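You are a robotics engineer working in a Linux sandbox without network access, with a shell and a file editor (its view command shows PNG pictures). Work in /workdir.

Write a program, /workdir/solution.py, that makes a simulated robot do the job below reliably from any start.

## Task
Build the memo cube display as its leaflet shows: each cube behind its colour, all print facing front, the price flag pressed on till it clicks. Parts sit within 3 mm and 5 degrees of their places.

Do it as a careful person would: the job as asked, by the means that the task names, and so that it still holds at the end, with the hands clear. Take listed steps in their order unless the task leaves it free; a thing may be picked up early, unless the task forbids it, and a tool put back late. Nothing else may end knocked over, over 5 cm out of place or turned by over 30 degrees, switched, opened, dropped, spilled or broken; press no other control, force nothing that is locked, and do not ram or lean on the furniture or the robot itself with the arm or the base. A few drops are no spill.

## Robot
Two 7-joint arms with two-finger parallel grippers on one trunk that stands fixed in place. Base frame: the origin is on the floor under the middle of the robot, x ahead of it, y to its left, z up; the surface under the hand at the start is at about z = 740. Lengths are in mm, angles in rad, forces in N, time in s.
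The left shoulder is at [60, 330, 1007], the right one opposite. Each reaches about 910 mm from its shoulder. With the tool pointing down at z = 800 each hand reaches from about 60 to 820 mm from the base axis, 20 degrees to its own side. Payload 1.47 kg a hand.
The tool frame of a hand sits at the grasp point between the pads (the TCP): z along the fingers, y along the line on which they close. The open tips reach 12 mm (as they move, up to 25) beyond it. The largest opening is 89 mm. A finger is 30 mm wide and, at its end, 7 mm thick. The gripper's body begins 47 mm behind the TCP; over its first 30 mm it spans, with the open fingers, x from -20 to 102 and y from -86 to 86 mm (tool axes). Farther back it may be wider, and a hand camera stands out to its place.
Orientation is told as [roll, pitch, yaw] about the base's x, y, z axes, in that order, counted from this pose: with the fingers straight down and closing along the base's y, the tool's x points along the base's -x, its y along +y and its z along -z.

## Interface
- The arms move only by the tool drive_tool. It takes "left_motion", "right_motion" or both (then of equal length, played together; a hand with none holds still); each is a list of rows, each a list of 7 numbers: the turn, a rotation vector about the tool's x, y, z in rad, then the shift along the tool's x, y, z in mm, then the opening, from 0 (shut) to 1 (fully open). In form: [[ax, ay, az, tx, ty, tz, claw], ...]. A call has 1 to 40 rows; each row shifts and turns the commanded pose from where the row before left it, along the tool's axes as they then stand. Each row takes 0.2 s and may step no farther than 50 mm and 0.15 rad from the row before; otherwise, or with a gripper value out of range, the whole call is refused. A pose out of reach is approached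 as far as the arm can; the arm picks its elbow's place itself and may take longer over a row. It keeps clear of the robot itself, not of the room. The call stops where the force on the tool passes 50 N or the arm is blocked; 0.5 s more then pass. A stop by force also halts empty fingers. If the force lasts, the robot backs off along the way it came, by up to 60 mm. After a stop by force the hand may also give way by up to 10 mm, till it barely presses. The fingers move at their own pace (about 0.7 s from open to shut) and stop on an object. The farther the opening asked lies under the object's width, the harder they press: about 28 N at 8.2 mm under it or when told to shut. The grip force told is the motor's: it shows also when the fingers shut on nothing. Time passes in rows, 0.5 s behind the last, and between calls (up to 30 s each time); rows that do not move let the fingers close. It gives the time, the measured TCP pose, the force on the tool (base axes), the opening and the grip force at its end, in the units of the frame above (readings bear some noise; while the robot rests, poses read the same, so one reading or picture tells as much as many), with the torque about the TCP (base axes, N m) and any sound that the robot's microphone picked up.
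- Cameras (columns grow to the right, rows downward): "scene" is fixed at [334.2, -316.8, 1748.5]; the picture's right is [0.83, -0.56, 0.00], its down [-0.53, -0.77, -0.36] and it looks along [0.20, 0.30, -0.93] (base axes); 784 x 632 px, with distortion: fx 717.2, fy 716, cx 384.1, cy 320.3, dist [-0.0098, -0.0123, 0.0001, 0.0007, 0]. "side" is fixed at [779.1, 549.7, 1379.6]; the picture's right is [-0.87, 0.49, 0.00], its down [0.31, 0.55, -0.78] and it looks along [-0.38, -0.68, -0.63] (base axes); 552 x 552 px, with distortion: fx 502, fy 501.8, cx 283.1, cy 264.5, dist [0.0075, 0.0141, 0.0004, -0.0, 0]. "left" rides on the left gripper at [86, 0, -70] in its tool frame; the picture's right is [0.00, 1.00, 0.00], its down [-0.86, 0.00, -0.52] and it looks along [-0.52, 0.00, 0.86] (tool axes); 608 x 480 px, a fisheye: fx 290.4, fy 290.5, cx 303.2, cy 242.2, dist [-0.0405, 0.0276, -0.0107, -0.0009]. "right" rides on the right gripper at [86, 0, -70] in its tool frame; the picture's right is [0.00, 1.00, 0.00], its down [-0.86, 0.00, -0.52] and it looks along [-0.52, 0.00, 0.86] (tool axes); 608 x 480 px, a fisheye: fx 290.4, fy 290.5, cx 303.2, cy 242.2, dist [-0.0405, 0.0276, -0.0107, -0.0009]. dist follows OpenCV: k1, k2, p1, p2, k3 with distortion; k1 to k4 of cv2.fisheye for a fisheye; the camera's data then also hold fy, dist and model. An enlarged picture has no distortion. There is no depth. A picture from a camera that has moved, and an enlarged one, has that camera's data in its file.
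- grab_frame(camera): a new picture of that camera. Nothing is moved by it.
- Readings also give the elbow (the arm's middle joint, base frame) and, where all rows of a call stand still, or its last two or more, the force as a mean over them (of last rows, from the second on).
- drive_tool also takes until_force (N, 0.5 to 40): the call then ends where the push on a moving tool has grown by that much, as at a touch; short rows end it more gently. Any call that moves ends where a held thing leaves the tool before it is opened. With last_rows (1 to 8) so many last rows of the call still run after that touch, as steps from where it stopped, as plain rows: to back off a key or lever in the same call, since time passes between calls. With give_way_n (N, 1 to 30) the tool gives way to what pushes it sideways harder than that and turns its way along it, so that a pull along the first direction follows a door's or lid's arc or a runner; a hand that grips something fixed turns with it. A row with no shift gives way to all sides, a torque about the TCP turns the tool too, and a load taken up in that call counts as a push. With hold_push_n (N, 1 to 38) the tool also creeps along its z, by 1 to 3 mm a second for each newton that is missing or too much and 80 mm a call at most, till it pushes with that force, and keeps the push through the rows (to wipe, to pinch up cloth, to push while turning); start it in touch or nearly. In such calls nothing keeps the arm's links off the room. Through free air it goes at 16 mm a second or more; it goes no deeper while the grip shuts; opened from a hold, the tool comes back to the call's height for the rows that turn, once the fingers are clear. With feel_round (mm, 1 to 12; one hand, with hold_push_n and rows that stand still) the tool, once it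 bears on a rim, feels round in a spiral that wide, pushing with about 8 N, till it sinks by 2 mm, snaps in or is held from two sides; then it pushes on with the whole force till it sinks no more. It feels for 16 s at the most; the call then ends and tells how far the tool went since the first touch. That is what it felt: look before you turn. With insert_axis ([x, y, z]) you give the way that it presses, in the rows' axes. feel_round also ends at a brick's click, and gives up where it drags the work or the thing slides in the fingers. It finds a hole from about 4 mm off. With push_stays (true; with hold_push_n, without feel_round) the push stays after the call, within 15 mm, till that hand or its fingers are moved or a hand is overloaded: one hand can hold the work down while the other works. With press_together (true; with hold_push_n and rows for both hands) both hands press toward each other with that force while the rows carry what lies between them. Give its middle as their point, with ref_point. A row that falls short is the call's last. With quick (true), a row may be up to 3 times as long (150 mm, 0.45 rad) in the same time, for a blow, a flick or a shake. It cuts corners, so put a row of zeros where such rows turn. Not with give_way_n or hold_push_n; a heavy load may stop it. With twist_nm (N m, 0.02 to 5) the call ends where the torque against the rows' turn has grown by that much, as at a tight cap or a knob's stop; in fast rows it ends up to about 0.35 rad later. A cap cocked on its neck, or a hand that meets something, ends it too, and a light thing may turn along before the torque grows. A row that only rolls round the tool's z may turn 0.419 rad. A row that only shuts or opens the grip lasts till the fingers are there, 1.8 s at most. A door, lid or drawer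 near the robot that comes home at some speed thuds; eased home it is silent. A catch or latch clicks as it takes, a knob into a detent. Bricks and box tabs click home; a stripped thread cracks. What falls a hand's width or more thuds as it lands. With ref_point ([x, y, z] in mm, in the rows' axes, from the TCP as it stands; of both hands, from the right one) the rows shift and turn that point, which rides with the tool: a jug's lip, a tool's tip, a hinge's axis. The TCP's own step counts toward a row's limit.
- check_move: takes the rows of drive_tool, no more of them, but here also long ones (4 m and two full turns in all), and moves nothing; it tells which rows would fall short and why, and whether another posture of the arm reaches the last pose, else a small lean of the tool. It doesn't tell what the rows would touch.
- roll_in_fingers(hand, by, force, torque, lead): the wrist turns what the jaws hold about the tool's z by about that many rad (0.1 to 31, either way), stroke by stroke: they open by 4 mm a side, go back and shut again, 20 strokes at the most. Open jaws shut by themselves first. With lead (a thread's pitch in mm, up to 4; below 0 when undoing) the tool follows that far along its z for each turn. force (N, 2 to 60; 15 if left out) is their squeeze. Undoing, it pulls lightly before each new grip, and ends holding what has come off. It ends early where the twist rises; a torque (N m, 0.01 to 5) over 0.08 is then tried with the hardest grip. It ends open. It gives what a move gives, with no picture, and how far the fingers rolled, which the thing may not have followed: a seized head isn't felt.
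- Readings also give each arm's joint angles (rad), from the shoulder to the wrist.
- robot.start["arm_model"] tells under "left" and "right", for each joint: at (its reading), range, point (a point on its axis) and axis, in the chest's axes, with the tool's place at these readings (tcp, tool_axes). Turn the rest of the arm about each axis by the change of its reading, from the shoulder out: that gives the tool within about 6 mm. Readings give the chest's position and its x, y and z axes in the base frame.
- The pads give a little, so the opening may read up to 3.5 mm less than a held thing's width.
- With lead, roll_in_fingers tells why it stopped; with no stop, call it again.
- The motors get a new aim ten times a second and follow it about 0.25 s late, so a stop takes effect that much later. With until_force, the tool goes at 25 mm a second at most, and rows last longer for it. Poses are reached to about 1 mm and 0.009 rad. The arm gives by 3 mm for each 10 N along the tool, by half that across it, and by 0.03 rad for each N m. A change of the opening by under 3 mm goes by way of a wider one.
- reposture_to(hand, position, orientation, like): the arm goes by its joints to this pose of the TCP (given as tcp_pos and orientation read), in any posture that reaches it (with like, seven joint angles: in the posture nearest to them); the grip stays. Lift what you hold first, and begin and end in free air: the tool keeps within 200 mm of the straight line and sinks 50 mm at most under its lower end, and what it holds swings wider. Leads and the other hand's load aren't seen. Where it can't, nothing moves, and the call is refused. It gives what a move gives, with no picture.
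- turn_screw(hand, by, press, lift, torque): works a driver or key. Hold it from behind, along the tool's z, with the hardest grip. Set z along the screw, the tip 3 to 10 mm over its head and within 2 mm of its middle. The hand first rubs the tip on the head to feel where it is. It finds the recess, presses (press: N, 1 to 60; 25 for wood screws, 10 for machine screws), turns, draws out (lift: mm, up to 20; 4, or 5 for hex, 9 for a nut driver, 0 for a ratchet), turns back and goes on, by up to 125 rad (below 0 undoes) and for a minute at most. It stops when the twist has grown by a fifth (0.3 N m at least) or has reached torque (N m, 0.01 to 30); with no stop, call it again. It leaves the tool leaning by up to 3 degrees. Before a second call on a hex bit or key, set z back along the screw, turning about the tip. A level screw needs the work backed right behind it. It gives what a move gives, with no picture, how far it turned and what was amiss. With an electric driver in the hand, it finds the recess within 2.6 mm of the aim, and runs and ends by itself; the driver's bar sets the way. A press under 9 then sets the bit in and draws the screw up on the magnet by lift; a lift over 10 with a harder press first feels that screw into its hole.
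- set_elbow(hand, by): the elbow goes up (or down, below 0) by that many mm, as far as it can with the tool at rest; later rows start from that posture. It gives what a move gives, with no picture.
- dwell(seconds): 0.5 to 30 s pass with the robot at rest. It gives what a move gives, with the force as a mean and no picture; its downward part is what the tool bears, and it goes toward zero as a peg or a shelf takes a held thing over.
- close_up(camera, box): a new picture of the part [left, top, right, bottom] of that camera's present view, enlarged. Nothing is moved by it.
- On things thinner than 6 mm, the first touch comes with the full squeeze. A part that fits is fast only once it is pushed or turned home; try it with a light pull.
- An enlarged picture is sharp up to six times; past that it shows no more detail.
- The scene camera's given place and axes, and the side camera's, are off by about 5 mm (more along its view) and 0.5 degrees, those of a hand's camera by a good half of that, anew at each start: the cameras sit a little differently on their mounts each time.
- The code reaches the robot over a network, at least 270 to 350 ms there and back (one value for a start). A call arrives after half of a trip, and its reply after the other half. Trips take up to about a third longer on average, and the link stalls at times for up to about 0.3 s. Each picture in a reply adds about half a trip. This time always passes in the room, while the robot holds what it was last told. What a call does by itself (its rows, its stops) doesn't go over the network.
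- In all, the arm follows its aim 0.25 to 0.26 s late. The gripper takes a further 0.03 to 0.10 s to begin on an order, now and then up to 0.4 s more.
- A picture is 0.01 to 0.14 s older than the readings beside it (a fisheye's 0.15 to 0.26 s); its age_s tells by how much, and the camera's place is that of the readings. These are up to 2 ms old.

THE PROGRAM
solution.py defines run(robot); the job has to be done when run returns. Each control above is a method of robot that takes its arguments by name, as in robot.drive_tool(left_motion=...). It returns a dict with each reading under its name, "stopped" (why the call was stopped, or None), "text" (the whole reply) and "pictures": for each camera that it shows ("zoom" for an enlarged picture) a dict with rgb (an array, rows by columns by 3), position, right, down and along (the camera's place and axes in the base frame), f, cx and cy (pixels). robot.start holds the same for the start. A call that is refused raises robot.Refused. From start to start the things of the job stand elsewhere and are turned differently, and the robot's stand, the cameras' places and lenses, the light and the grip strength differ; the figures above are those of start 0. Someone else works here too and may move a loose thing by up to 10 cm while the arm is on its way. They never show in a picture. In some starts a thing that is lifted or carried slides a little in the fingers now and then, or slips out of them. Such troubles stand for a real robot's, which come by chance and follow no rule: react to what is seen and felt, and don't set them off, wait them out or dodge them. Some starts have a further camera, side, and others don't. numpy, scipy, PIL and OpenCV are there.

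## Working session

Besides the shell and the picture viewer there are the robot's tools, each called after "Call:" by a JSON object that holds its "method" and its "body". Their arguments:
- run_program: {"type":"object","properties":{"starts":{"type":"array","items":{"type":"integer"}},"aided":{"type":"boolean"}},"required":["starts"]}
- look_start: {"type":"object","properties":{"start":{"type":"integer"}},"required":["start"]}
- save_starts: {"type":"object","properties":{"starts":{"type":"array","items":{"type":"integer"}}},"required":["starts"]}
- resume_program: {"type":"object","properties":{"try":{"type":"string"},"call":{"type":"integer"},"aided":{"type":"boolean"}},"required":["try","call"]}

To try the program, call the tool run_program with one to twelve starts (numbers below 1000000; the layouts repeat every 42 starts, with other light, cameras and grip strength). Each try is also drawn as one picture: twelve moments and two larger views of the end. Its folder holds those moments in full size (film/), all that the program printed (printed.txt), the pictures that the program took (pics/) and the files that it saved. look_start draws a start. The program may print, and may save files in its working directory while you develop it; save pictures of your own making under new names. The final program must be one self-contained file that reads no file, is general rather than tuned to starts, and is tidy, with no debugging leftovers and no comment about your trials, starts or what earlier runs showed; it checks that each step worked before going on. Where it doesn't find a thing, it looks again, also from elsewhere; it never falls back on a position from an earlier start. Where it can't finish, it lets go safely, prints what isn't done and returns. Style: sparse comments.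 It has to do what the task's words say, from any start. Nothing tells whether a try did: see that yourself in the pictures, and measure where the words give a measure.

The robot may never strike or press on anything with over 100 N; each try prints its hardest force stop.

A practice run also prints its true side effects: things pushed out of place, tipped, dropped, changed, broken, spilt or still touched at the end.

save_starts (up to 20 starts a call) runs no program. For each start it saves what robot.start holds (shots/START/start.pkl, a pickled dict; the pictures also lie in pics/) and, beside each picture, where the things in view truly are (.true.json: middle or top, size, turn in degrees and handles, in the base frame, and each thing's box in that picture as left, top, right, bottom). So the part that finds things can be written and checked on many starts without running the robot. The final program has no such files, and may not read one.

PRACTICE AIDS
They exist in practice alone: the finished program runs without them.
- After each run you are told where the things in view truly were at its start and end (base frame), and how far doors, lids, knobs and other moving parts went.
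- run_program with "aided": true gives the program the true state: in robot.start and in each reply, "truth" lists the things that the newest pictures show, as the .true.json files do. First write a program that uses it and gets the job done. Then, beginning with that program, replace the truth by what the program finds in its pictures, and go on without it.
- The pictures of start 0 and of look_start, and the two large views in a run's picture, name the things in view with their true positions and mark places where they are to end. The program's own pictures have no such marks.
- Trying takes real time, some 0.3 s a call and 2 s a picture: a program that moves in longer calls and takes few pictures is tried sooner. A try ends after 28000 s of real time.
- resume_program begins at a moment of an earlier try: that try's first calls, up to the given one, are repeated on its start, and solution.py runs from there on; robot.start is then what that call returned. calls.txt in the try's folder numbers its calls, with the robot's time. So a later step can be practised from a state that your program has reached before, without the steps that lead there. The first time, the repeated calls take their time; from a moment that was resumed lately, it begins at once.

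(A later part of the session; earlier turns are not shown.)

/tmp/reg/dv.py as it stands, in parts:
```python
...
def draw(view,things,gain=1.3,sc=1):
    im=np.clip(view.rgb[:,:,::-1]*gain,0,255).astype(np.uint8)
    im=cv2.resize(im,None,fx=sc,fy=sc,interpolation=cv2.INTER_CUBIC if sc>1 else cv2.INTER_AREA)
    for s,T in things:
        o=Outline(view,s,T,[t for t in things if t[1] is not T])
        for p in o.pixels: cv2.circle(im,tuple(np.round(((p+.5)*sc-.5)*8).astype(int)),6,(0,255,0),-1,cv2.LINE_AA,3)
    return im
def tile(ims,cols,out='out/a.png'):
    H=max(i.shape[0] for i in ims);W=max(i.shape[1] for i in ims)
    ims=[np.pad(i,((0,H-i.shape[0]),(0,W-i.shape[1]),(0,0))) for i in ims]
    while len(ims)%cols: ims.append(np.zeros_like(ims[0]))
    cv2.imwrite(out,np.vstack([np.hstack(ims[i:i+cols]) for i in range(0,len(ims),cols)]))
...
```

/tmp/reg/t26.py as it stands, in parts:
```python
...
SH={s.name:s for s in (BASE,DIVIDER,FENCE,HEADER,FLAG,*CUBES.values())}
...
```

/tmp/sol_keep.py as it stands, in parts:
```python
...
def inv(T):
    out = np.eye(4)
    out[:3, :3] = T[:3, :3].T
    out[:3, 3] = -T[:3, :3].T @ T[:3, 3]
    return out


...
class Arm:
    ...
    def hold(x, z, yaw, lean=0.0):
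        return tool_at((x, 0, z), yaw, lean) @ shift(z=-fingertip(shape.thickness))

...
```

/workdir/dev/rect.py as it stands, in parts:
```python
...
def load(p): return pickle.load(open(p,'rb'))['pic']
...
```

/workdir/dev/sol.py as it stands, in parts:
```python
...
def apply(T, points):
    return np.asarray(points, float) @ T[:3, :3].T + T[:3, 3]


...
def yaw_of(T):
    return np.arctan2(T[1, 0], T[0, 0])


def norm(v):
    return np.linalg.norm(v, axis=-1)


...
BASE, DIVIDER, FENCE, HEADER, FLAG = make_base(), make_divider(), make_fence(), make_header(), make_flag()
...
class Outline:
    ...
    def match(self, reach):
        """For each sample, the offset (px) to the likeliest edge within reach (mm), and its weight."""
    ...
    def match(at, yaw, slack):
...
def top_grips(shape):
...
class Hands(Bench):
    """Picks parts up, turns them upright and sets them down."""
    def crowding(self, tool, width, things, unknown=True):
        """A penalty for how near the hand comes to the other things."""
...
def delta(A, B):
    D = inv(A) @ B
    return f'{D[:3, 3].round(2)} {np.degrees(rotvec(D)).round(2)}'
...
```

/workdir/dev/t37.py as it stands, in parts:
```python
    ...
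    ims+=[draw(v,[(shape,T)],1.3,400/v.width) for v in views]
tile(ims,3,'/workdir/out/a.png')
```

```bash
cd /workdir; for s in 156 157 194; do echo "#### $s"; grep -v '  at \|settle\|peck\|survey\|unwound\|elbow\|neighbour\|patches\|audit\|flips\|facing' runs/036_start$s/log.txt | awk '/DROPPED flag/{f=1} f' | awk '!(/options/ && last==$1){print} {if(/options/)last=$1}' | cut -c1-190 | head -26; done; for s in 151 194 156 157; do echo "## $s"; grep 'spot base\|drag \|\] cal r' runs/036_start$s/log.txt | cut -c1-120; done
```

```text
#### 156
[487] DROPPED flag [ 482. -113.  927.]
[487] TROUBLE the flag was let go
[490] ==== flag 933
[497] hunt flag err [-5.1, -7.4, -27.5] -1 tilt 20 152.0
[503] hunted 0.34 err [-24.6, -0.9, 14.1] -5 tilt 20 30.0
[503] hunt flag err [2.4, -4.6, 0.4] -3 tilt 20 13.0
[509] hunted 0.76 err [0.9, -0.0, -0.2] -1 tilt 20 20.0
[510] options [((303.3), 'r', [11.0, 0.0, 50.0], (2.4)), ((303.6), 'r', [7.0, 0.0, 49.0], (2.4)), ((304.3), 'l', [11.0, 0.0, 50.0], (2.4))]
[510] way out ((5.780790641054797), array([ 84.85, -84.85,   0.  ]))
[510] drag 283.5 [ 510. -103.  862.]
[514] dragged [ 597. -190.  842.] [-1.1  1.1  2. ] 
[522] hunt flag err [-6.7, -7.9, 2.5] 169 tilt 78 22.0
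[528] hunted 0.65 err [2.0, 0.5, -3.1] -5 tilt 78 78.0
[529] options [((455.9), 'l', [25.0, -0.0, -1.0], 18), ((458.8), 'r', [25.0, -0.0, -1.0], 18)]
[529] way out ((3.2626301080371825), array([ 32.53, -78.53,   0.  ]))
[529] drag 287.9 [ 552. -113.  842.]
[531] TROUBLE the right hand met something
[534] ==== flag 1067
[540] hunt flag err [-16.8, -7.8, 12.4] -6 tilt 78 16.0
[546] hunted 0.28 err [-25.8, -21.0, -32.2] 177 tilt 78 163.0
[546] hunt flag err [-18.7, -5.2, 26.9] 4 tilt 78 10.0
[552] hunted 0.28 err [-36.9, -20.5, -11.7] 144 tilt 78 106.0
[552] hunt flag err [-22.0, 0.5, 27.3] -170 tilt 78 26.0
[558] hunted 0.3 err [-36.5, -20.3, -10.3] 144 tilt 78 108.0
[570] hunt flag err [-6.9, -2.8, 12.5] -20 tilt 78 40.0
[576] hunted 0.29 err [-46.3, -21.6, 7.4] 87 tilt 78 91.0
#### 157
[630] DROPPED flag [494.  -1. 926.]
[630] TROUBLE the flag was let go
[634] ==== flag 1225
[640] hunt flag err [-6.7, -8.8, -45.6] 5 tilt 17 156.0
[646] hunted 0.66 err [-2.2, -0.9, 0.2] 2 tilt 17 16.0
[647] options [((149.8), 'r', [11.0, 0.0, 50.0], (2.4)), ((150.8), 'l', [11.0, 0.0, 50.0], (2.4)), ((152.4), 'r', [7.0, 0.0, 49.0], (2.4))]
[647] way out ((7.2450608428224745), array([  0., 120.,   0.]))
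[647] drag 202.7 [475.  14. 880.]
[651] dragged [474. 135. 854.] [-0.5  0.8  0.1] 
[660] hunt flag err [0.0, -1.5, -1.3] -180 tilt 44 41.0
[668] hunted 0.8 err [-0.8, -0.2, 0.4] 0 tilt 44 43.0
[669] options [((305.3), 'l', [-0.0, 19.0, -1.0], 32), ((308.1), 'r', [-0.0, 19.0, -1.0], 32), ((330.7), 'r', [-11.0, 0.0, 50.0], (2.4))]
[669] way out ((7.815149833144254), array([ 45.92, 110.87,   0.  ]))
[669] drag 238.8 [512.  -7. 844.]
[673] dragged [559.  98. 817.] [-1.5 -2.6  0.8] 
[682] hunt flag err [0.7, -2.0, -1.4] -178 tilt 44 40.0
[690] hunted 0.71 err [0.2, -0.4, 0.6] -180 tilt 44 44.0
[691] options [((51.5), 'l', [-0.0, -19.0, -1.0], 32), ((57.1), 'r', [-0.0, -19.0, -1.0], 32), ((321.4), 'r', [-11.0, 0.0, 50.0], (2.4))]
[695] check 0.0 [ 1.38 -0.73 -0.71] [-0.    0.4  -0.41]
[695] TROUBLE the flag has moved
[698] ==== flag 1425
[706] hunt flag err [1.2, -1.3, -1.3] 180 tilt 44 41.0
[714] hunted 0.71 err [0.2, -0.4, 0.2] 0 tilt 44 44.0
[715] options [((75.5), 'l', [-0.0, 19.0, -1.0], 32), ((80.9), 'r', [-0.0, 19.0, -1.0], 32), ((323.3), 'r', [11.0, 0.0, 50.0], (2.4))]
[715] way out ((5.797576172575253), array([ 45.92, 110.87,   0.  ]))
[716] drag 104.9 [502.  53. 816.]
#### 194
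[751] DROPPED flag [441. -73. 926.]
[751] TROUBLE the flag was let go
[754] ==== flag 1646
[761] hunt flag err [0.2, -0.9, -0.8] -32 tilt 86 93.0
[767] hunted 0.77 err [0.7, 0.3, 0.6] 1 tilt 86 86.0
[768] options [((285.8), 'r', [-25.0, 0.0, -1.0], 18), ((286.8), 'l', [-25.0, 0.0, -1.0], 18)]
[768] way out ((6.796088061022221), array([  -0., -120.,    0.]))
[768] drag 220.9 [455. -72. 838.]
[772] dragged [ 458. -191.  839.] [1.4 4.1 6.2] 
[779] hunt flag err [-0.1, -1.6, -0.3] 21 tilt 86 82.0
[785] hunted 0.76 err [-0.1, 0.2, -0.1] 2 tilt 86 85.0
[786] options [((178.9), 'r', [-25.0, 0.0, -1.0], 18), ((181.1), 'l', [-25.0, 0.0, -1.0], 18)]
[786] way out ((2.977044446174145), array([ 32.53, -78.53,   0.  ]))
[786] drag 73.8 [ 402. -186.  845.]
[788] TROUBLE the right hand met something
[791] ==== flag 1755
[798] hunt flag err [-1.1, -2.3, 7.8] 69 tilt 86 73.0
[804] hunted 0.63 err [0.4, 0.2, -0.5] 1 tilt 86 86.0
[804] hunt flag err [6.3, -0.9, 13.8] 85 tilt 86 40.0
[810] hunted 0.65 err [0.3, -0.1, -0.9] 1 tilt 86 86.0
[811] options [((111.6), 'r', [-25.0, 0.0, -1.0], 18), ((113.8), 'l', [-25.0, 0.0, -1.0], 18)]
[811] way out ((3.0176518144668325), array([ 32.53, -78.53,   0.  ]))
[811] drag 111.3 [ 402. -187.  844.]
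[813] TROUBLE the right hand met something
[816] ==== flag 1827
[823] hunt flag err [-0.2, -2.1, -2.4] 15 tilt 86 83.0
## 151
[5] spot base 0.9 err [-10.6, -11.5, 2.7] -0 tilt 0
[16] cal right [457.    0.2 739.8] [ -0.16   0.04 131.8 ] 0.92 [-0.3 -1.1 -9. ]
[207] drag 1.4 [475.  37. 800.]
[443] drag 211.7 [428. -31. 862.]
[537] drag 214.9 [429. -31. 861.]
[581] drag 166.1 [444. -23. 827.]
## 194
[5] spot base 0.57 err [-4.2, -2.7, 1.0] -0 tilt 0
[16] cal right [507.5 -50.4 741.1] [  0.06  -0.23 175.83] 0.86 [ 1.5  0.8 -0.8]
[319] drag 13.2 [422.  54. 789.]
[339] drag 4.8 [394.  43. 789.]
[768] drag 220.9 [455. -72. 838.]
[786] drag 73.8 [ 402. -186.  845.]
[811] drag 111.3 [ 402. -187.  844.]
[830] drag 86.0 [ 402. -186.  844.]
[860] drag 135.7 [ 402. -187.  844.]
[879] drag 109.3 [ 403. -187.  844.]
[897] drag 137.2 [ 402. -186.  844.]
## 156
[5] spot base 0.52 err [3.6, 3.9, 1.1] 1 tilt 0
[16] cal right [529.5 -71.5 740.3] [   0.17   -0.04 -167.79] 0.94 [-0.7  1.8  6.1]
[510] drag 283.5 [ 510. -103.  862.]
[529] drag 287.9 [ 552. -113.  842.]
[648] drag 321.1 [ 551. -114.  845.]
[765] drag 320.8 [ 552. -113.  841.]
[808] drag 222.8 [ 544. -116.  853.]
[932] drag 277.5 [ 543. -117.  855.]
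[975] drag 259.0 [ 549. -115.  844.]
## 157
[5] spot base 0.93 err [4.9, -2.5, 3.0] -0 tilt 0
[16] cal right [440.4 -33.7 740. ] [-0.    0.15 10.83] 0.91 [-2.8 -2.6  5.8]
[588] spot base 0.88 err [-0.1, -0.4, 2.2] -0 tilt 0
[647] drag 202.7 [475.  14. 880.]
[669] drag 238.8 [512.  -7. 844.]
[716] drag 104.9 [502.  53. 816.]
[740] drag 77.4 [516.  54. 819.]
[769] drag 89.5 [489.  52. 815.]
[793] drag 98.4 [503.  48. 822.]
[814] drag 84.2 [493.  53. 815.]
```

```bash
cd /workdir; for s in 151 154 155 156 157; do grep 'options' runs/036_start$s/log.txt | awk -F'[][]' '$2>440' | awk -F'[][]' '{n[$2]++} n[$2]==2 && /48/' | head -1 | cut -c1-200; done; cd dev; cat > t38.py <<'E'
from t31 import *
for k in ('151/v442','154/v691','155/v597','156/v509','157/v646','194/v767'):
    d=pickle.load(open(sorted(glob.glob(f'/workdir/runs/036_start{k}_*hunted.pkl'))[0],'rb'))
    known=[(SH[n],T) for n,T in d['known']]; B=known[0][1]; T=d['T']; R=inv(B)@T
    print(k,delta(B,T),'disc',apply(R,(0,0,40)).round(),'normal',R[:3,1].round(2))
    cs=[(round(Hands.crowding(None,T@g.hold,g.width+10,known,False)),g.hold[:3,3].round().tolist(),round(yaw_of(g.hold),1)) for g in top_grips(FLAG) if g.width==48]
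    print('   ',sorted(cs)[:4])
E
python3 t38.py
```

```text
[722] options [((22.3), 'r', [0.0, -6.0, 56.0], 48), ((22.3), 'r', [0.0, -6.0, 56.0], 48), ((23.3), 'l', [0.0, -6.0, 56.0], 48)]
[484] options [((161.1), 'l', [4.0, -0.0, 47.0], (2.4)), ((166.8), 'l', [4.0, 0.0, 47.0], (2.4)), ((167.3), 'r', [7.0, 0.0, 49.0], (2.4))]
[510] options [((75.5), 'r', [0.0, -11.0, 56.0], 48), ((76.5), 'l', [0.0, -11.0, 56.0], 48), ((121.4), 'r', [0.0, -11.0, 56.0], 48)]
[669] options [((120.0), 'r', [0.0, 11.0, 56.0], 48), ((123.2), 'l', [0.0, 11.0, 56.0], 48), ((127.0), 'r', [0.0, 11.0, 56.0], 48)]
151/v442 [ 1.25 28.74 40.29] [-12.44  10.43  -0.76] disc [ 8. 37. 79.] normal [-0.01  0.98 -0.22]
    [(320, [0.0, 0.0, 56.0], np.float64(1.6)), (339, [0.0, -6.0, 56.0], np.float64(1.6)), (353, [0.0, -6.0, 56.0], np.float64(-1.6)), (353, [0.0, 0.0, 56.0], np.float64(-1.6))]
154/v691 [-25.45  24.83  59.76] [-16.33  -0.     0.14] disc [-25.  36.  98.] normal [-0.    0.96 -0.28]
    [(245, [0.0, 0.0, 56.0], np.float64(1.6)), (262, [0.0, 6.0, 56.0], np.float64(-1.6)), (279, [0.0, 0.0, 56.0], np.float64(-1.6)), (281, [0.0, -6.0, 56.0], np.float64(1.6))]
155/v597 [-3.96 29.33 39.21] [-11.39  -9.04  -0.4 ] disc [-10.  37.  78.] normal [ 0.02  0.98 -0.2 ]
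    [(309, [0.0, 11.0, 56.0], np.float64(-1.6)), (311, [0.0, 11.0, 56.0], np.float64(1.6)), (315, [0.0, 0.0, 56.0], np.float64(1.6)), (321, [0.0, 0.0, 56.0], np.float64(-1.6))]
156/v509 [53.13 24.78 41.25] [ -0.91 -19.86  -2.06] disc [40. 26. 79.] normal [ 0.04  1.   -0.01]
    [(47, [0.0, -11.0, 56.0], np.float64(-1.6)), (92, [0.0, -11.0, 56.0], np.float64(1.6)), (197, [0.0, -6.0, 56.0], np.float64(1.6)), (209, [0.0, -6.0, 56.0], np.float64(-1.6))]
157/v646 [63.28 25.29 58.9 ] [-15.39  -5.38   0.08] disc [60. 36. 97.] normal [ 0.01  0.96 -0.27]
    [(250, [0.0, 0.0, 56.0], np.float64(1.6)), (260, [0.0, 6.0, 56.0], np.float64(-1.6)), (272, [0.0, 0.0, 56.0], np.float64(-1.6)), (283, [0.0, 6.0, 56.0], np.float64(1.6))]
194/v767 [51.38 29.57 56.54] [ -7.62  85.83 -12.7 ] disc [91. 28. 59.] normal [ 0.06  0.97 -0.22]
    [(889, [0.0, -11.0, 56.0], np.float64(-1.6)), (914, [0.0, -11.0, 56.0], np.float64(1.6)), (973, [0.0, 6.0, 56.0], np.float64(-1.6)), (1000, [0.0, -6.0, 56.0], np.float64(-1.6))]
```

```bash
cd /workdir; for s in 150 153; do echo "#### $s"; grep -v '  at \|settle\|peck\|survey\|unwound\|elbow\|neighbour\|patches\|audit\|flips\|base \|post\|carry' runs/036_start$s/log.txt | awk '/DROPPED/{f=1} f' | awk '!(/options/ && last==$1){print} {if(/options/)last=$1}' | cut -c1-165 | head -62; done
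```

```text
#### 150
[130] DROPPED divider 41 45 [442. -49. 857.]
[130] TROUBLE the divider was let go
[133] ==== divider 273
[140] hunt divider err [-1.1, 0.1, -2.5] 116 tilt 90 92.0
[146] hunted 0.93 err [-0.2, 0.6, 0.9] 116 tilt 90 89.0
[147] options [((0.0), 'r', [-0.0, 17.0, 12.0], 70), ((1.0), 'l', [-0.0, 17.0, 12.0], 70), ((37.3), 'r', [-24.0, 23.0, 17.0], 33)]
[149] check 0.91 [ 0.48 -0.45  0.86] [ 0.06 -0.23  0.05]
[154] check 0.94 [-0.04 -0.01  0.48] [0.29 0.2  0.07]
[155] grip 69.8 27.8 [-2.6  2.5  6.2] [ 0.44 -2.95  0.59] [ 0.86  0.41 -0.11]
[157]   sound heard: thud
[157] LOST divider [ 419.  -76. 1040.] 58.4 heard: thud | stopped in row 8 (right hand): the held thing left the tool; the commanded pose is now the measured one
[157] TROUBLE the divider slipped out of the fingers
[160] ==== divider 332
[167] hunt divider err [-0.4, -0.3, -0.9] 34 tilt 90 89.0
[173] hunted 0.97 err [-0.1, 0.0, 1.1] 34 tilt 90 90.0
[174] options [((0.0), 'r', [-0.0, -17.0, 12.0], 70), ((1.0), 'l', [-0.0, -17.0, 12.0], 70), ((5.0), 'r', [-24.0, -23.0, 17.0], 33)]
[177] check 0.95 [-0.11  0.49  0.43] [-0.01  0.3   0.05]
[180] touched [-0.56 -0.51  2.59] [ 0.14 -0.1  -0.1 ] [0.3 1.1 1.6]
[182] check 0.95 [-0.12  0.17  0.48] [-0.21  0.05  0.2 ]
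[183] grip 69.8 28.5 [-0.8 -1.   3.6] [-0.27 -0.43 -0.61] [ 0.14 -0.1  -0.1 ]
[186] through right [ 0.05  0.04  0.19  2.37  1.76  1.4  -0.85] [ 122.8 -316.5 1296.5]
[187] through right [0.05 0.03 0.19 2.37 1.75 1.41 0.72] [ 118.6 -314.8 1296.7]
[187] options [((1.0), 'l', [0.0, 0.0, 39.0], (3.0)), ((1.0), 'l', [0.0, 0.0, 39.0], (3.0)), ((4.0), 'l', [4.0, 0.0, 41.0], (3.0))]
[192] shown 1.0 [ 0.69  0.35 -0.15] [-0.17 -0.15  0.76] err [0.5, -0.6, 0.0] -0 tilt 0
[194] check 1.0 [-0.33  0.49 -0.22] [-0.02  0.17 -0.04]
[198] check 0.99 [ 0.21  0.22 -0.12] [0.01 0.04 0.  ]
[199] grip 2.6 25.0 [ 0.4 -1.  -0.7] [ 0.89 -0.48 -0.58] [-0.16  0.08 -0.06]
[204] through right [-0.22 -0.28  0.44  2.03  0.12  1.36  0.19] [  30.  -300.6 1302.8]
[211] in hand 0.79 [-0.48  0.51 -0.69] [-0.19  0.01  0.15] err [0.4, -0.2, -0.0] 1 tilt 0
[211] facing divider [0.46 0.03]
[224] placed 0.88 [-0.19  0.56  0.15] [ 0.38  0.13 -0.09] err [-0.5, 0.3, 0.4] 0 tilt 0
[224] ==== divider 463
[231] facing divider [0.25 0.23]
[231] inspect divider 0.54 err [-29.7, -287.0, 0.7] -35 tilt 0
[232] options [((237.2), 'r', [0.0, 0.0, 39.0], (3.0)), ((237.8), 'r', [-7.0, 0.0, 43.0], (3.0)), ((238.5), 'r', [4.0, 0.0, 41.0], (3.0))]
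[234] check 0.83 [-6.41  4.57  0.06] [ 0.58 -0.01 -0.11]
[235] TROUBLE the right hand met something
[238] ==== divider 501
[245] hunt divider err [-6.5, 8.4, 12.3] 167 tilt 0 121.0
[251] hunted 0.38 err [-11.0, 2.2, 20.5] 37 tilt 0 60.0
[251] hunt divider err [-12.4, 1.9, 17.8] 145 tilt 0 106.0
[257] hunted 0.31 err [-7.0, 17.8, 15.3] 57 tilt 0 77.0
[257] hunt divider err [-8.7, 14.2, 9.2] 148 tilt 0 114.0
[263] hunted 0.26 err [-11.3, 9.8, 12.2] 142 tilt 0 115.0
[269] hunt divider err [-103.3, -248.9, -3.7] -37 tilt 0 22.0
[275] hunted 0.87 err [-78.6, -259.3, -7.0] 145 tilt 0 3.0
[276] options [((224.7), 'r', [-11.0, 0.0, 44.0], (3.0)), ((235.4), 'r', [0.0, 0.0, 39.0], (3.0)), ((236.1), 'r', [-7.0, 0.0, 43.0], (3.0))]
[276] way out ((2.8377353031197106), array([-32.53,  78.53,   0.  ]))
[276] drag 6.4 [ 619. -263.  796.]
[280] dragged [ 593. -187.  764.] [ 0.1 -2.   5.8] 
[288] hunt divider err [160.5, -209.6, -6.6] 87 tilt 0 6.0
[294] hunted 0.62 err [159.4, -210.3, -9.2] 89 tilt 0 9.0
[294] hunt divider err [-58.3, -269.4, 9.9] -33 tilt 0 161.0
[300] hunted 0.61 err [-78.6, -263.9, -7.4] -35 tilt 0 12.0
[300] hunt divider err [-73.8, -259.9, 11.9] -34 tilt 0 162.0
[306] hunted 0.65 err [-62.8, -274.1, -7.8] -35 tilt 0 12.0
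[307] options [((98.5), 'r', [12.0, 0.0, 39.0], (3.0)), ((101.4), 'r', [19.0, -0.0, 43.0], (3.0)), ((101.6), 'r', [11.0, -0.0, 44.0], (3.0))]
[307] way out ((11.169207728083842), array([-45.92, 110.87,   0.  ]))
[307] drag 3.5 [ 642. -276.  795.]
[311] dragged [ 603. -165.  782.] [ 0.9 -2.2  5.8] 
[318] hunt divider err [-86.2, -206.0, -5.1] 145 tilt 0 2.0
[324] hunted 0.66 err [-86.4, -205.7, -8.5] 145 tilt 0 4.0
#### 153
[103] DROPPED divider 15 21 [461.  -4. 854.]
[103] TROUBLE the divider was let go
[106] ==== divider 199
[113] hunt divider err [-0.1, -0.7, -0.3] 55 tilt 90 98.0
[119] hunted 0.78 err [-0.3, -0.6, 1.2] 55 tilt 90 90.0
[120] options [((235.0), 'r', [-0.0, -17.0, 12.0], 70), ((236.0), 'l', [-0.0, -17.0, 12.0], 70), ((352.8), 'r', [-24.0, -23.0, 17.0], 33)]
[120] way out ((12.754779236808403), array([110.87,  45.92,   0.  ]))
[120] drag 13.6 [456.   4. 779.]
[124] dragged [565.  49. 765.] [-1.6 -1.3  4.5] 
[131] hunt divider err [-0.7, 0.1, -1.4] 121 tilt 82 83.0
[139] hunted 0.9 err [-0.0, -0.5, 0.8] -59 tilt 82 82.0
[140] options [((7.4), 'l', [-24.0, -23.0, 17.0], 33), ((7.7), 'l', [-24.0, -23.0, 17.0], 33), ((8.4), 'r', [-24.0, -23.0, 17.0], 33)]
[142] check 0.95 [ 0.53  0.11 -0.57] [-0.17 -0.43  0.17]
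[147] TROUBLE the left hand met something
[150] ==== divider 320
[157] hunt divider err [-0.1, 0.2, -2.2] 117 tilt 84 89.0
[165] hunted 0.84 err [-0.2, -0.3, 0.4] -62 tilt 84 83.0
[166] options [((7.2), 'l', [-24.0, -23.0, 17.0], 33), ((8.2), 'r', [-24.0, -23.0, 17.0], 33), ((41.6), 'l', [-24.0, -23.0, 17.0], 33)]
[168] check 0.89 [-0.3   0.62 -0.04] [-0.03 -0.14 -0.21]
[175] check 0.8 [1.94 0.03 1.18] [0.35 2.12 0.08]
[176] grip 37.2 25.2 [1.  2.2 3.9] [-0.1  0.4  0.4] [-0.44  0.07  0.33]
[177] TROUBLE the divider is not in the fingers
[180] ==== divider 395
[187] hunt divider err [-0.7, 0.1, -1.9] 117 tilt 84 82.0
[195] hunted 0.87 err [-0.8, -0.1, 0.1] -62 tilt 84 83.0
[196] options [((41.1), 'l', [-24.0, -23.0, 17.0], 33), ((41.6), 'l', [-24.0, -23.0, 17.0], 33), ((42.1), 'r', [-24.0, -23.0, 17.0], 33)]
[198] check 0.89 [-0.21 -0.58 -0.45] [-0.09  0.1  -0.01]
[205] check 0.88 [-0.66  0.16 -0.45] [0.3  0.23 0.13]
[206] grip 37.3 25.0 [1.5 1.9 3.4] [-0.88 -1.53 -0.42] [ 0.23 -0.15 -0.02]
[207] TROUBLE the divider is not in the fingers
[210] ==== divider 465
[217] hunt divider err [-0.1, 0.6, -2.6] 116 tilt 85 85.0
[225] hunted 0.78 err [-0.4, -0.1, 0.6] -64 tilt 85 84.0
[226] options [((43.4), 'l', [-24.0, -23.0, 17.0], 33), ((44.4), 'r', [-24.0, -23.0, 17.0], 33), ((76.9), 'l', [-24.0, -23.0, 17.0], 33)]
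[228] check 0.84 [-0.09  0.52  0.16] [-0.01  0.14 -0.18]
[234] touched [-1.67 -0.5  -4.04] [-0.06  0.07 -0.  ] [-0.1 -0.1  0. ]
[236] check 0.53 [-2.16  0.57  0.3 ] [-0.24 -1.18  0.1 ]
[237] grip 21.1 1.5 [2.  1.8 2.2] [-1.07  0.04 -5.76] [-0.29  0.07 -0.  ]
[238] TROUBLE the divider is not in the fingers
[241] ==== divider 535
[248] hunt divider err [3.3, 1.8, 5.0] -160 tilt 82 136.0
[254] hunted 0.81 err [-0.5, -0.1, 0.8] 20 tilt 82 79.0
[255] options [((257.7), 'r', [-0.0, -17.0, 12.0], 70), ((258.7), 'l', [-0.0, -17.0, 12.0], 70), ((352.1), 'r', [-24.0, -23.0, 17.0], 33)]
[255] way out ((20.297262905934545), array([32.53, 78.53,  0.  ]))
[255] drag 7.1 [534.   3. 782.]
[259] dragged [568.  81. 770.] [ 0.3 -1.1  2.6] 
[268] hunt divider err [-0.0, -0.3, -2.1] 32 tilt 86 90.0
[274] hunted 0.79 err [-0.7, 0.2, -0.3] 34 tilt 86 82.0
[275] options [((16.3), 'l', [-24.0, -23.0, 17.0], 33), ((17.3), 'r', [-24.0, -23.0, 17.0], 33), ((18.4), 'l', [-24.0, -23.0, 17.0], 33)]
[277] check 0.8 [-0.37  0.1  -0.92] [-0.09 -0.04 -0.41]
[281] TROUBLE the left hand met something
[284] ==== divider 656
[291] hunt divider err [-0.8, 0.5, -3.1] -148 tilt 86 87.0
[297] hunted 0.71 err [0.0, -0.3, 1.2] 34 tilt 86 88.0
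[298] options [((8.0), 'l', [-0.0, -17.0, 12.0], 70), ((9.0), 'r', [-0.0, -17.0, 12.0], 70), ((29.0), 'l', [-24.0, -23.0, 17.0], 33)]
[300] check 0.7 [0.92 0.85 0.54] [-0.17 -0.6  -0.03]
[304] TROUBLE the left hand met something
```

```bash
cd /workdir; grep -v '  at \|settle\|peck\|unwound\|elbow\|patches\|audit\|flips\|base \|post\|carry\|options\|check' runs/036_start150/log.txt | awk -F'[][]' '$2<130' | cut -c1-130; cd dev; cat > t39.py <<'E'
from t31 import *
ims=[]
for pat in sys.argv[2:]:
    for f in sorted(glob.glob(f'/workdir/runs/{pat}*.pkl')):
        d=pickle.load(open(f,'rb')); v=ld(f); known=[(SH[n],T) for n,T in d['known']]
        im=draw(v,[(SH[d['shape']],d['T'])] if d['shape'] else [],1.3,min(400/v.width,400/v.height)); cv2.putText(im,f.split('/')[-1][:-4],(2,14),0,.45,(0,255,255)); ims.append(im)
tile(ims,int(sys.argv[1]),'/workdir/out/a.png')
E
python3 t39.py 3 036_start153/v119_ 036_start153/v139_ 036_start150/v231_
```

```text
[16] cal right [453.3 -38.4 740.2] [ -0.02   0.12 -31.61] 0.93 [ 0.6  0.8 -1.6]
[28] cal left [452.5 -36.2 739.8] [  0.16  -0.09 -31.54] 0.91 [ 1.2  1.3 -2.3]
[32] survey scene yellow cube 0.92 0.84 err [0.3, -0.4, -0.2] -90 tilt 0
[33] survey scene blue cube 0.87 0.92 err [-0.5, -0.4, -0.3] -90 tilt 0
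[34] survey scene green cube 0.89 0.84 err [0.1, 0.0, -0.3] 90 tilt 0
[35] survey scene pink cube 0.93 0.77 err [0.6, 0.1, -0.4] -180 tilt 0
[36] survey scene header 0.75 0.94 err [-0.0, -0.1, 0.4] -0 tilt 2
[37] survey scene flag 0.93 0.87 err [-0.1, -0.6, -0.1] -179 tilt 0
[38] survey scene fence 0.41 0.78 err [4.8, -3.0, 0.0] -0 tilt 0
[39] survey scene fence 0.4 0.75 err [4.8, -3.0, 0.1] -0 tilt 0
[40] survey scene divider 0.6 0.71 err [-49.1, -201.2, 0.5] -36 tilt 0
[41] survey scene divider 0.58 0.34 err [-178.4, 515.1, 0.5] 177 tilt 0
[42] survey scene divider 0.54 0.67 err [-101.4, -166.8, 0.5] -35 tilt 0
[43] survey scene divider 0.51 0.24 err [-45.4, 365.2, 0.3] -134 tilt 0
[44] survey scene divider 0.5 0.92 err [-0.3, 0.3, 0.5] -0 tilt 0
[44] ==== divider 64
[51] facing divider [0.3  0.34]
[51] inspect divider 0.45 err [-44.5, -202.9, -2.9] 144 tilt 0
[57] facing divider [0.21 0.39]
[57] inspect divider 0.46 err [-105.7, -163.1, -4.0] -36 tilt 0
[57]   neighbour header 0.76 err [0.2, 0.2, 0.7] -0 tilt 2
[58] survey right divider 0.93 0.91 err [-36.0, -209.3, 0.1] -36 tilt 0
[59] way out ((1.6770277803661253), array([ 0., 50.,  0.]))
[59] drag 3.8 [ 609. -257.  799.]
[63] dragged [ 609. -205.  775.] [0.2 0.2 0.5] 
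[70]   neighbour header 0.78 err [-0.7, 0.8, 0.8] -0 tilt 2
[70]   neighbour divider 0.51 err [-36.0, -205.1, 0.2] 144 tilt 0
[70] hunt divider err [0.8, 0.7, 1.2] 2 tilt 0 6.0
[76] hunted 0.8 err [-0.2, -0.6, 2.1] -0 tilt 0 1.0
[85] grip 2.7 24.7 [ 0.4 -0.6  0.7] [-1.23  0.71 -0.24] [-0.1   0.07 -0.19]
[93] in hand 0.86 [-0.31 -0.07 -1.24] [ 0.15 -0.53 -0.37] err [0.0, 0.7, 0.6] -1 tilt 0
[93] facing divider [0.91 0.03]
[108] placed 0.92 [-0.29 -0.38  0.08] [-0.57 -0.16  0.24] err [-0.1, -0.0, 0.9] -0 tilt 0
[108] ==== divider 214
[116] facing divider [0.34 0.04]
[116] inspect divider 0.88 err [-0.0, -0.3, 1.3] 0 tilt 0
[116]   neighbour blue cube 0.8 err [-0.7, -0.4, -0.1] -90 tilt 0
[126] grip 2.8 24.9 [ 0.4 -0.2  0.3] [ 0.03 -0.12  0.49] [ 0.07 -0.12 -0.  ]
```

View /workdir/out/a.png

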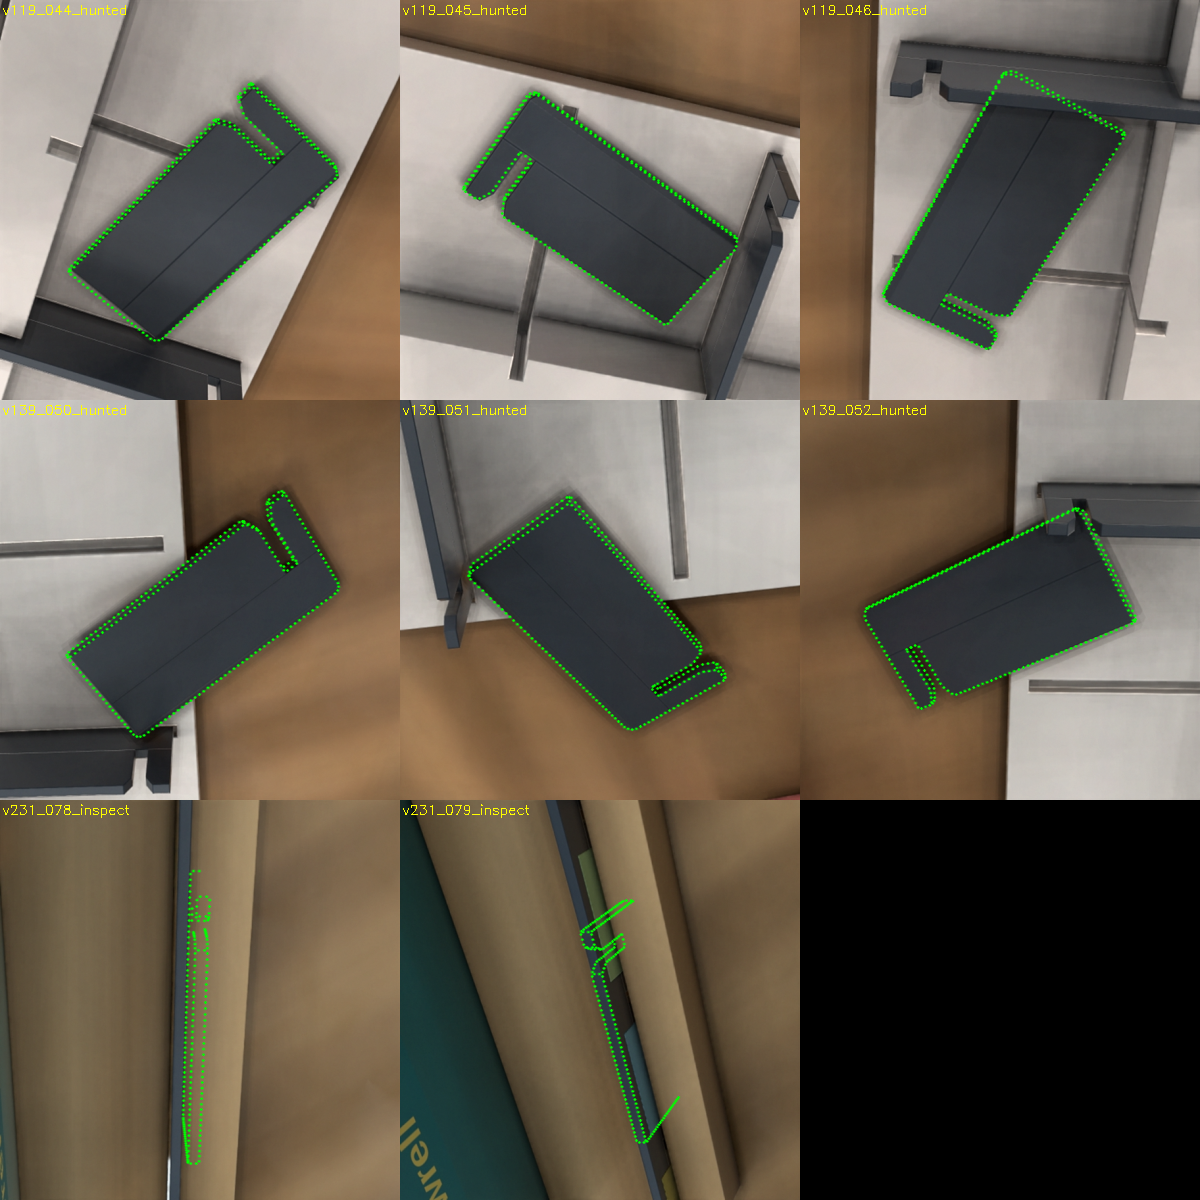

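```bash
cd /workdir; cat > dev/t40.py <<'E'
import re,glob,collections,numpy as np
S=collections.defaultdict(list); I=collections.defaultdict(list)
for f in glob.glob('runs/02[6-9]*/log.txt')+glob.glob('runs/03*/log.txt'):
    for l in open(f):
        m=re.match(r'\[(\d+)\] survey (\w+) ([a-z ]+) ([\d.]+) ([\d.]+) err \[(.*?)\]',l)
        if m:
            e=np.linalg.norm(eval(m[6])); S[m[3].split()[-1],m[2]=='scene',e<12].append((float(m[4]),float(m[5]),f[5:-8],int(m[1])))
        m=re.match(r'\[(\d+)\] inspect ([a-z ]+) ([\d.]+) err \[(.*?)\]',l)
        if m:
            e=np.linalg.norm(eval(m[4])); I[m[2].split()[-1],e<8].append((float(m[3]),f[5:-8],int(m[1])))
for k in sorted(I):
    v=sorted(I[k]); print('inspect',k,len(v),[x[0] for x in (v[:10] if k[1] else v[::-1][:10])])
for k in sorted(S):
    if k[0] not in('fence','divider'): continue
    v=S[k]; acc=[x for x in v if x[1]>0.45 and x[0]+x[1]>1.2]
    print('survey',k,len(v),'accepted',len(acc), sorted([x[:2] for x in v if x not in acc],key=lambda x:-x[1])[:14] if k[2] else sorted([x[:2] for x in v],key=lambda x:-x[1])[:14])
E
python3 dev/t40.py; grep -c . /dev/null; for f in runs/02[6-9]*/log.txt runs/03*/log.txt; do awk -v f=$f '/==== /{exit} /survey scene fence/{ if ($5+$6>1.2 && $6>0.45) ok=1} END{if(!ok) print f}' $f; done | tr '\n' ' '
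```

```text
inspect ('cube', np.False_) 2 [0.29, 0.05]
inspect ('cube', np.True_) 368 [0.58, 0.58, 0.61, 0.61, 0.62, 0.62, 0.64, 0.64, 0.64, 0.64]
inspect ('divider', np.False_) 9 [0.58, 0.54, 0.46, 0.45, 0.4, 0.37, 0.28, 0.21, 0.09]
inspect ('divider', np.True_) 258 [0.43, 0.73, 0.74, 0.74, 0.74, 0.75, 0.76, 0.76, 0.77, 0.78]
inspect ('fence', np.False_) 3 [0.8, 0.72, 0.22]
inspect ('fence', np.True_) 92 [0.74, 0.77, 0.8, 0.84, 0.84, 0.85, 0.85, 0.86, 0.86, 0.86]
inspect ('flag', np.True_) 85 [0.59, 0.67, 0.67, 0.71, 0.75, 0.75, 0.77, 0.77, 0.78, 0.78]
inspect ('header', np.True_) 82 [0.51, 0.72, 0.74, 0.75, 0.77, 0.8, 0.8, 0.81, 0.82, 0.82]
survey ('divider', False, np.False_) 25 accepted 3 [(0.93, 0.91), (0.49, 0.72), (0.39, 0.71), (0.49, 0.69), (0.49, 0.65), (0.67, 0.58), (0.48, 0.52), (0.48, 0.51), (0.58, 0.51), (0.53, 0.5), (0.48, 0.5), (0.48, 0.49), (0.48, 0.49), (0.48, 0.48)]
survey ('divider', False, np.True_) 17 accepted 17 []
survey ('divider', True, np.False_) 78 accepted 8 [(0.49, 0.91), (0.45, 0.83), (0.7, 0.77), (0.61, 0.76), (0.6, 0.71), (0.54, 0.67), (0.55, 0.66), (0.67, 0.65), (0.39, 0.63), (0.42, 0.59), (0.61, 0.58), (0.57, 0.49), (0.49, 0.49), (0.68, 0.45)]
survey ('divider', True, np.True_) 239 accepted 239 []
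survey ('fence', False, np.False_) 37 accepted 0 [(0.39, 0.79), (0.39, 0.78), (0.37, 0.78), (0.36, 0.69), (0.37, 0.68), (0.36, 0.68), (0.39, 0.68), (0.35, 0.67), (0.54, 0.64), (0.4, 0.64), (0.37, 0.63), (0.35, 0.57), (0.49, 0.54), (0.52, 0.52)]
survey ('fence', False, np.True_) 6 accepted 5 [(0.35, 0.83)]
survey ('fence', True, np.False_) 44 accepted 4 [(0.72, 0.86), (0.84, 0.84), (0.69, 0.84), (0.41, 0.67), (0.44, 0.64), (0.44, 0.63), (0.54, 0.62), (0.5, 0.6), (0.67, 0.58), (0.38, 0.51), (0.38, 0.51), (0.53, 0.5), (0.38, 0.5), (0.5, 0.47)]
survey ('fence', True, np.True_) 89 accepted 86 [(0.41, 0.78), (0.44, 0.76), (0.4, 0.75)]
0
runs/027_start136/log.txt runs/030_start178/log.txt runs/030_start181/log.txt runs/035_start186/log.txt runs/035_start188/log.txt runs/035_start196/log.txt runs/036_start150/log.txt 
```

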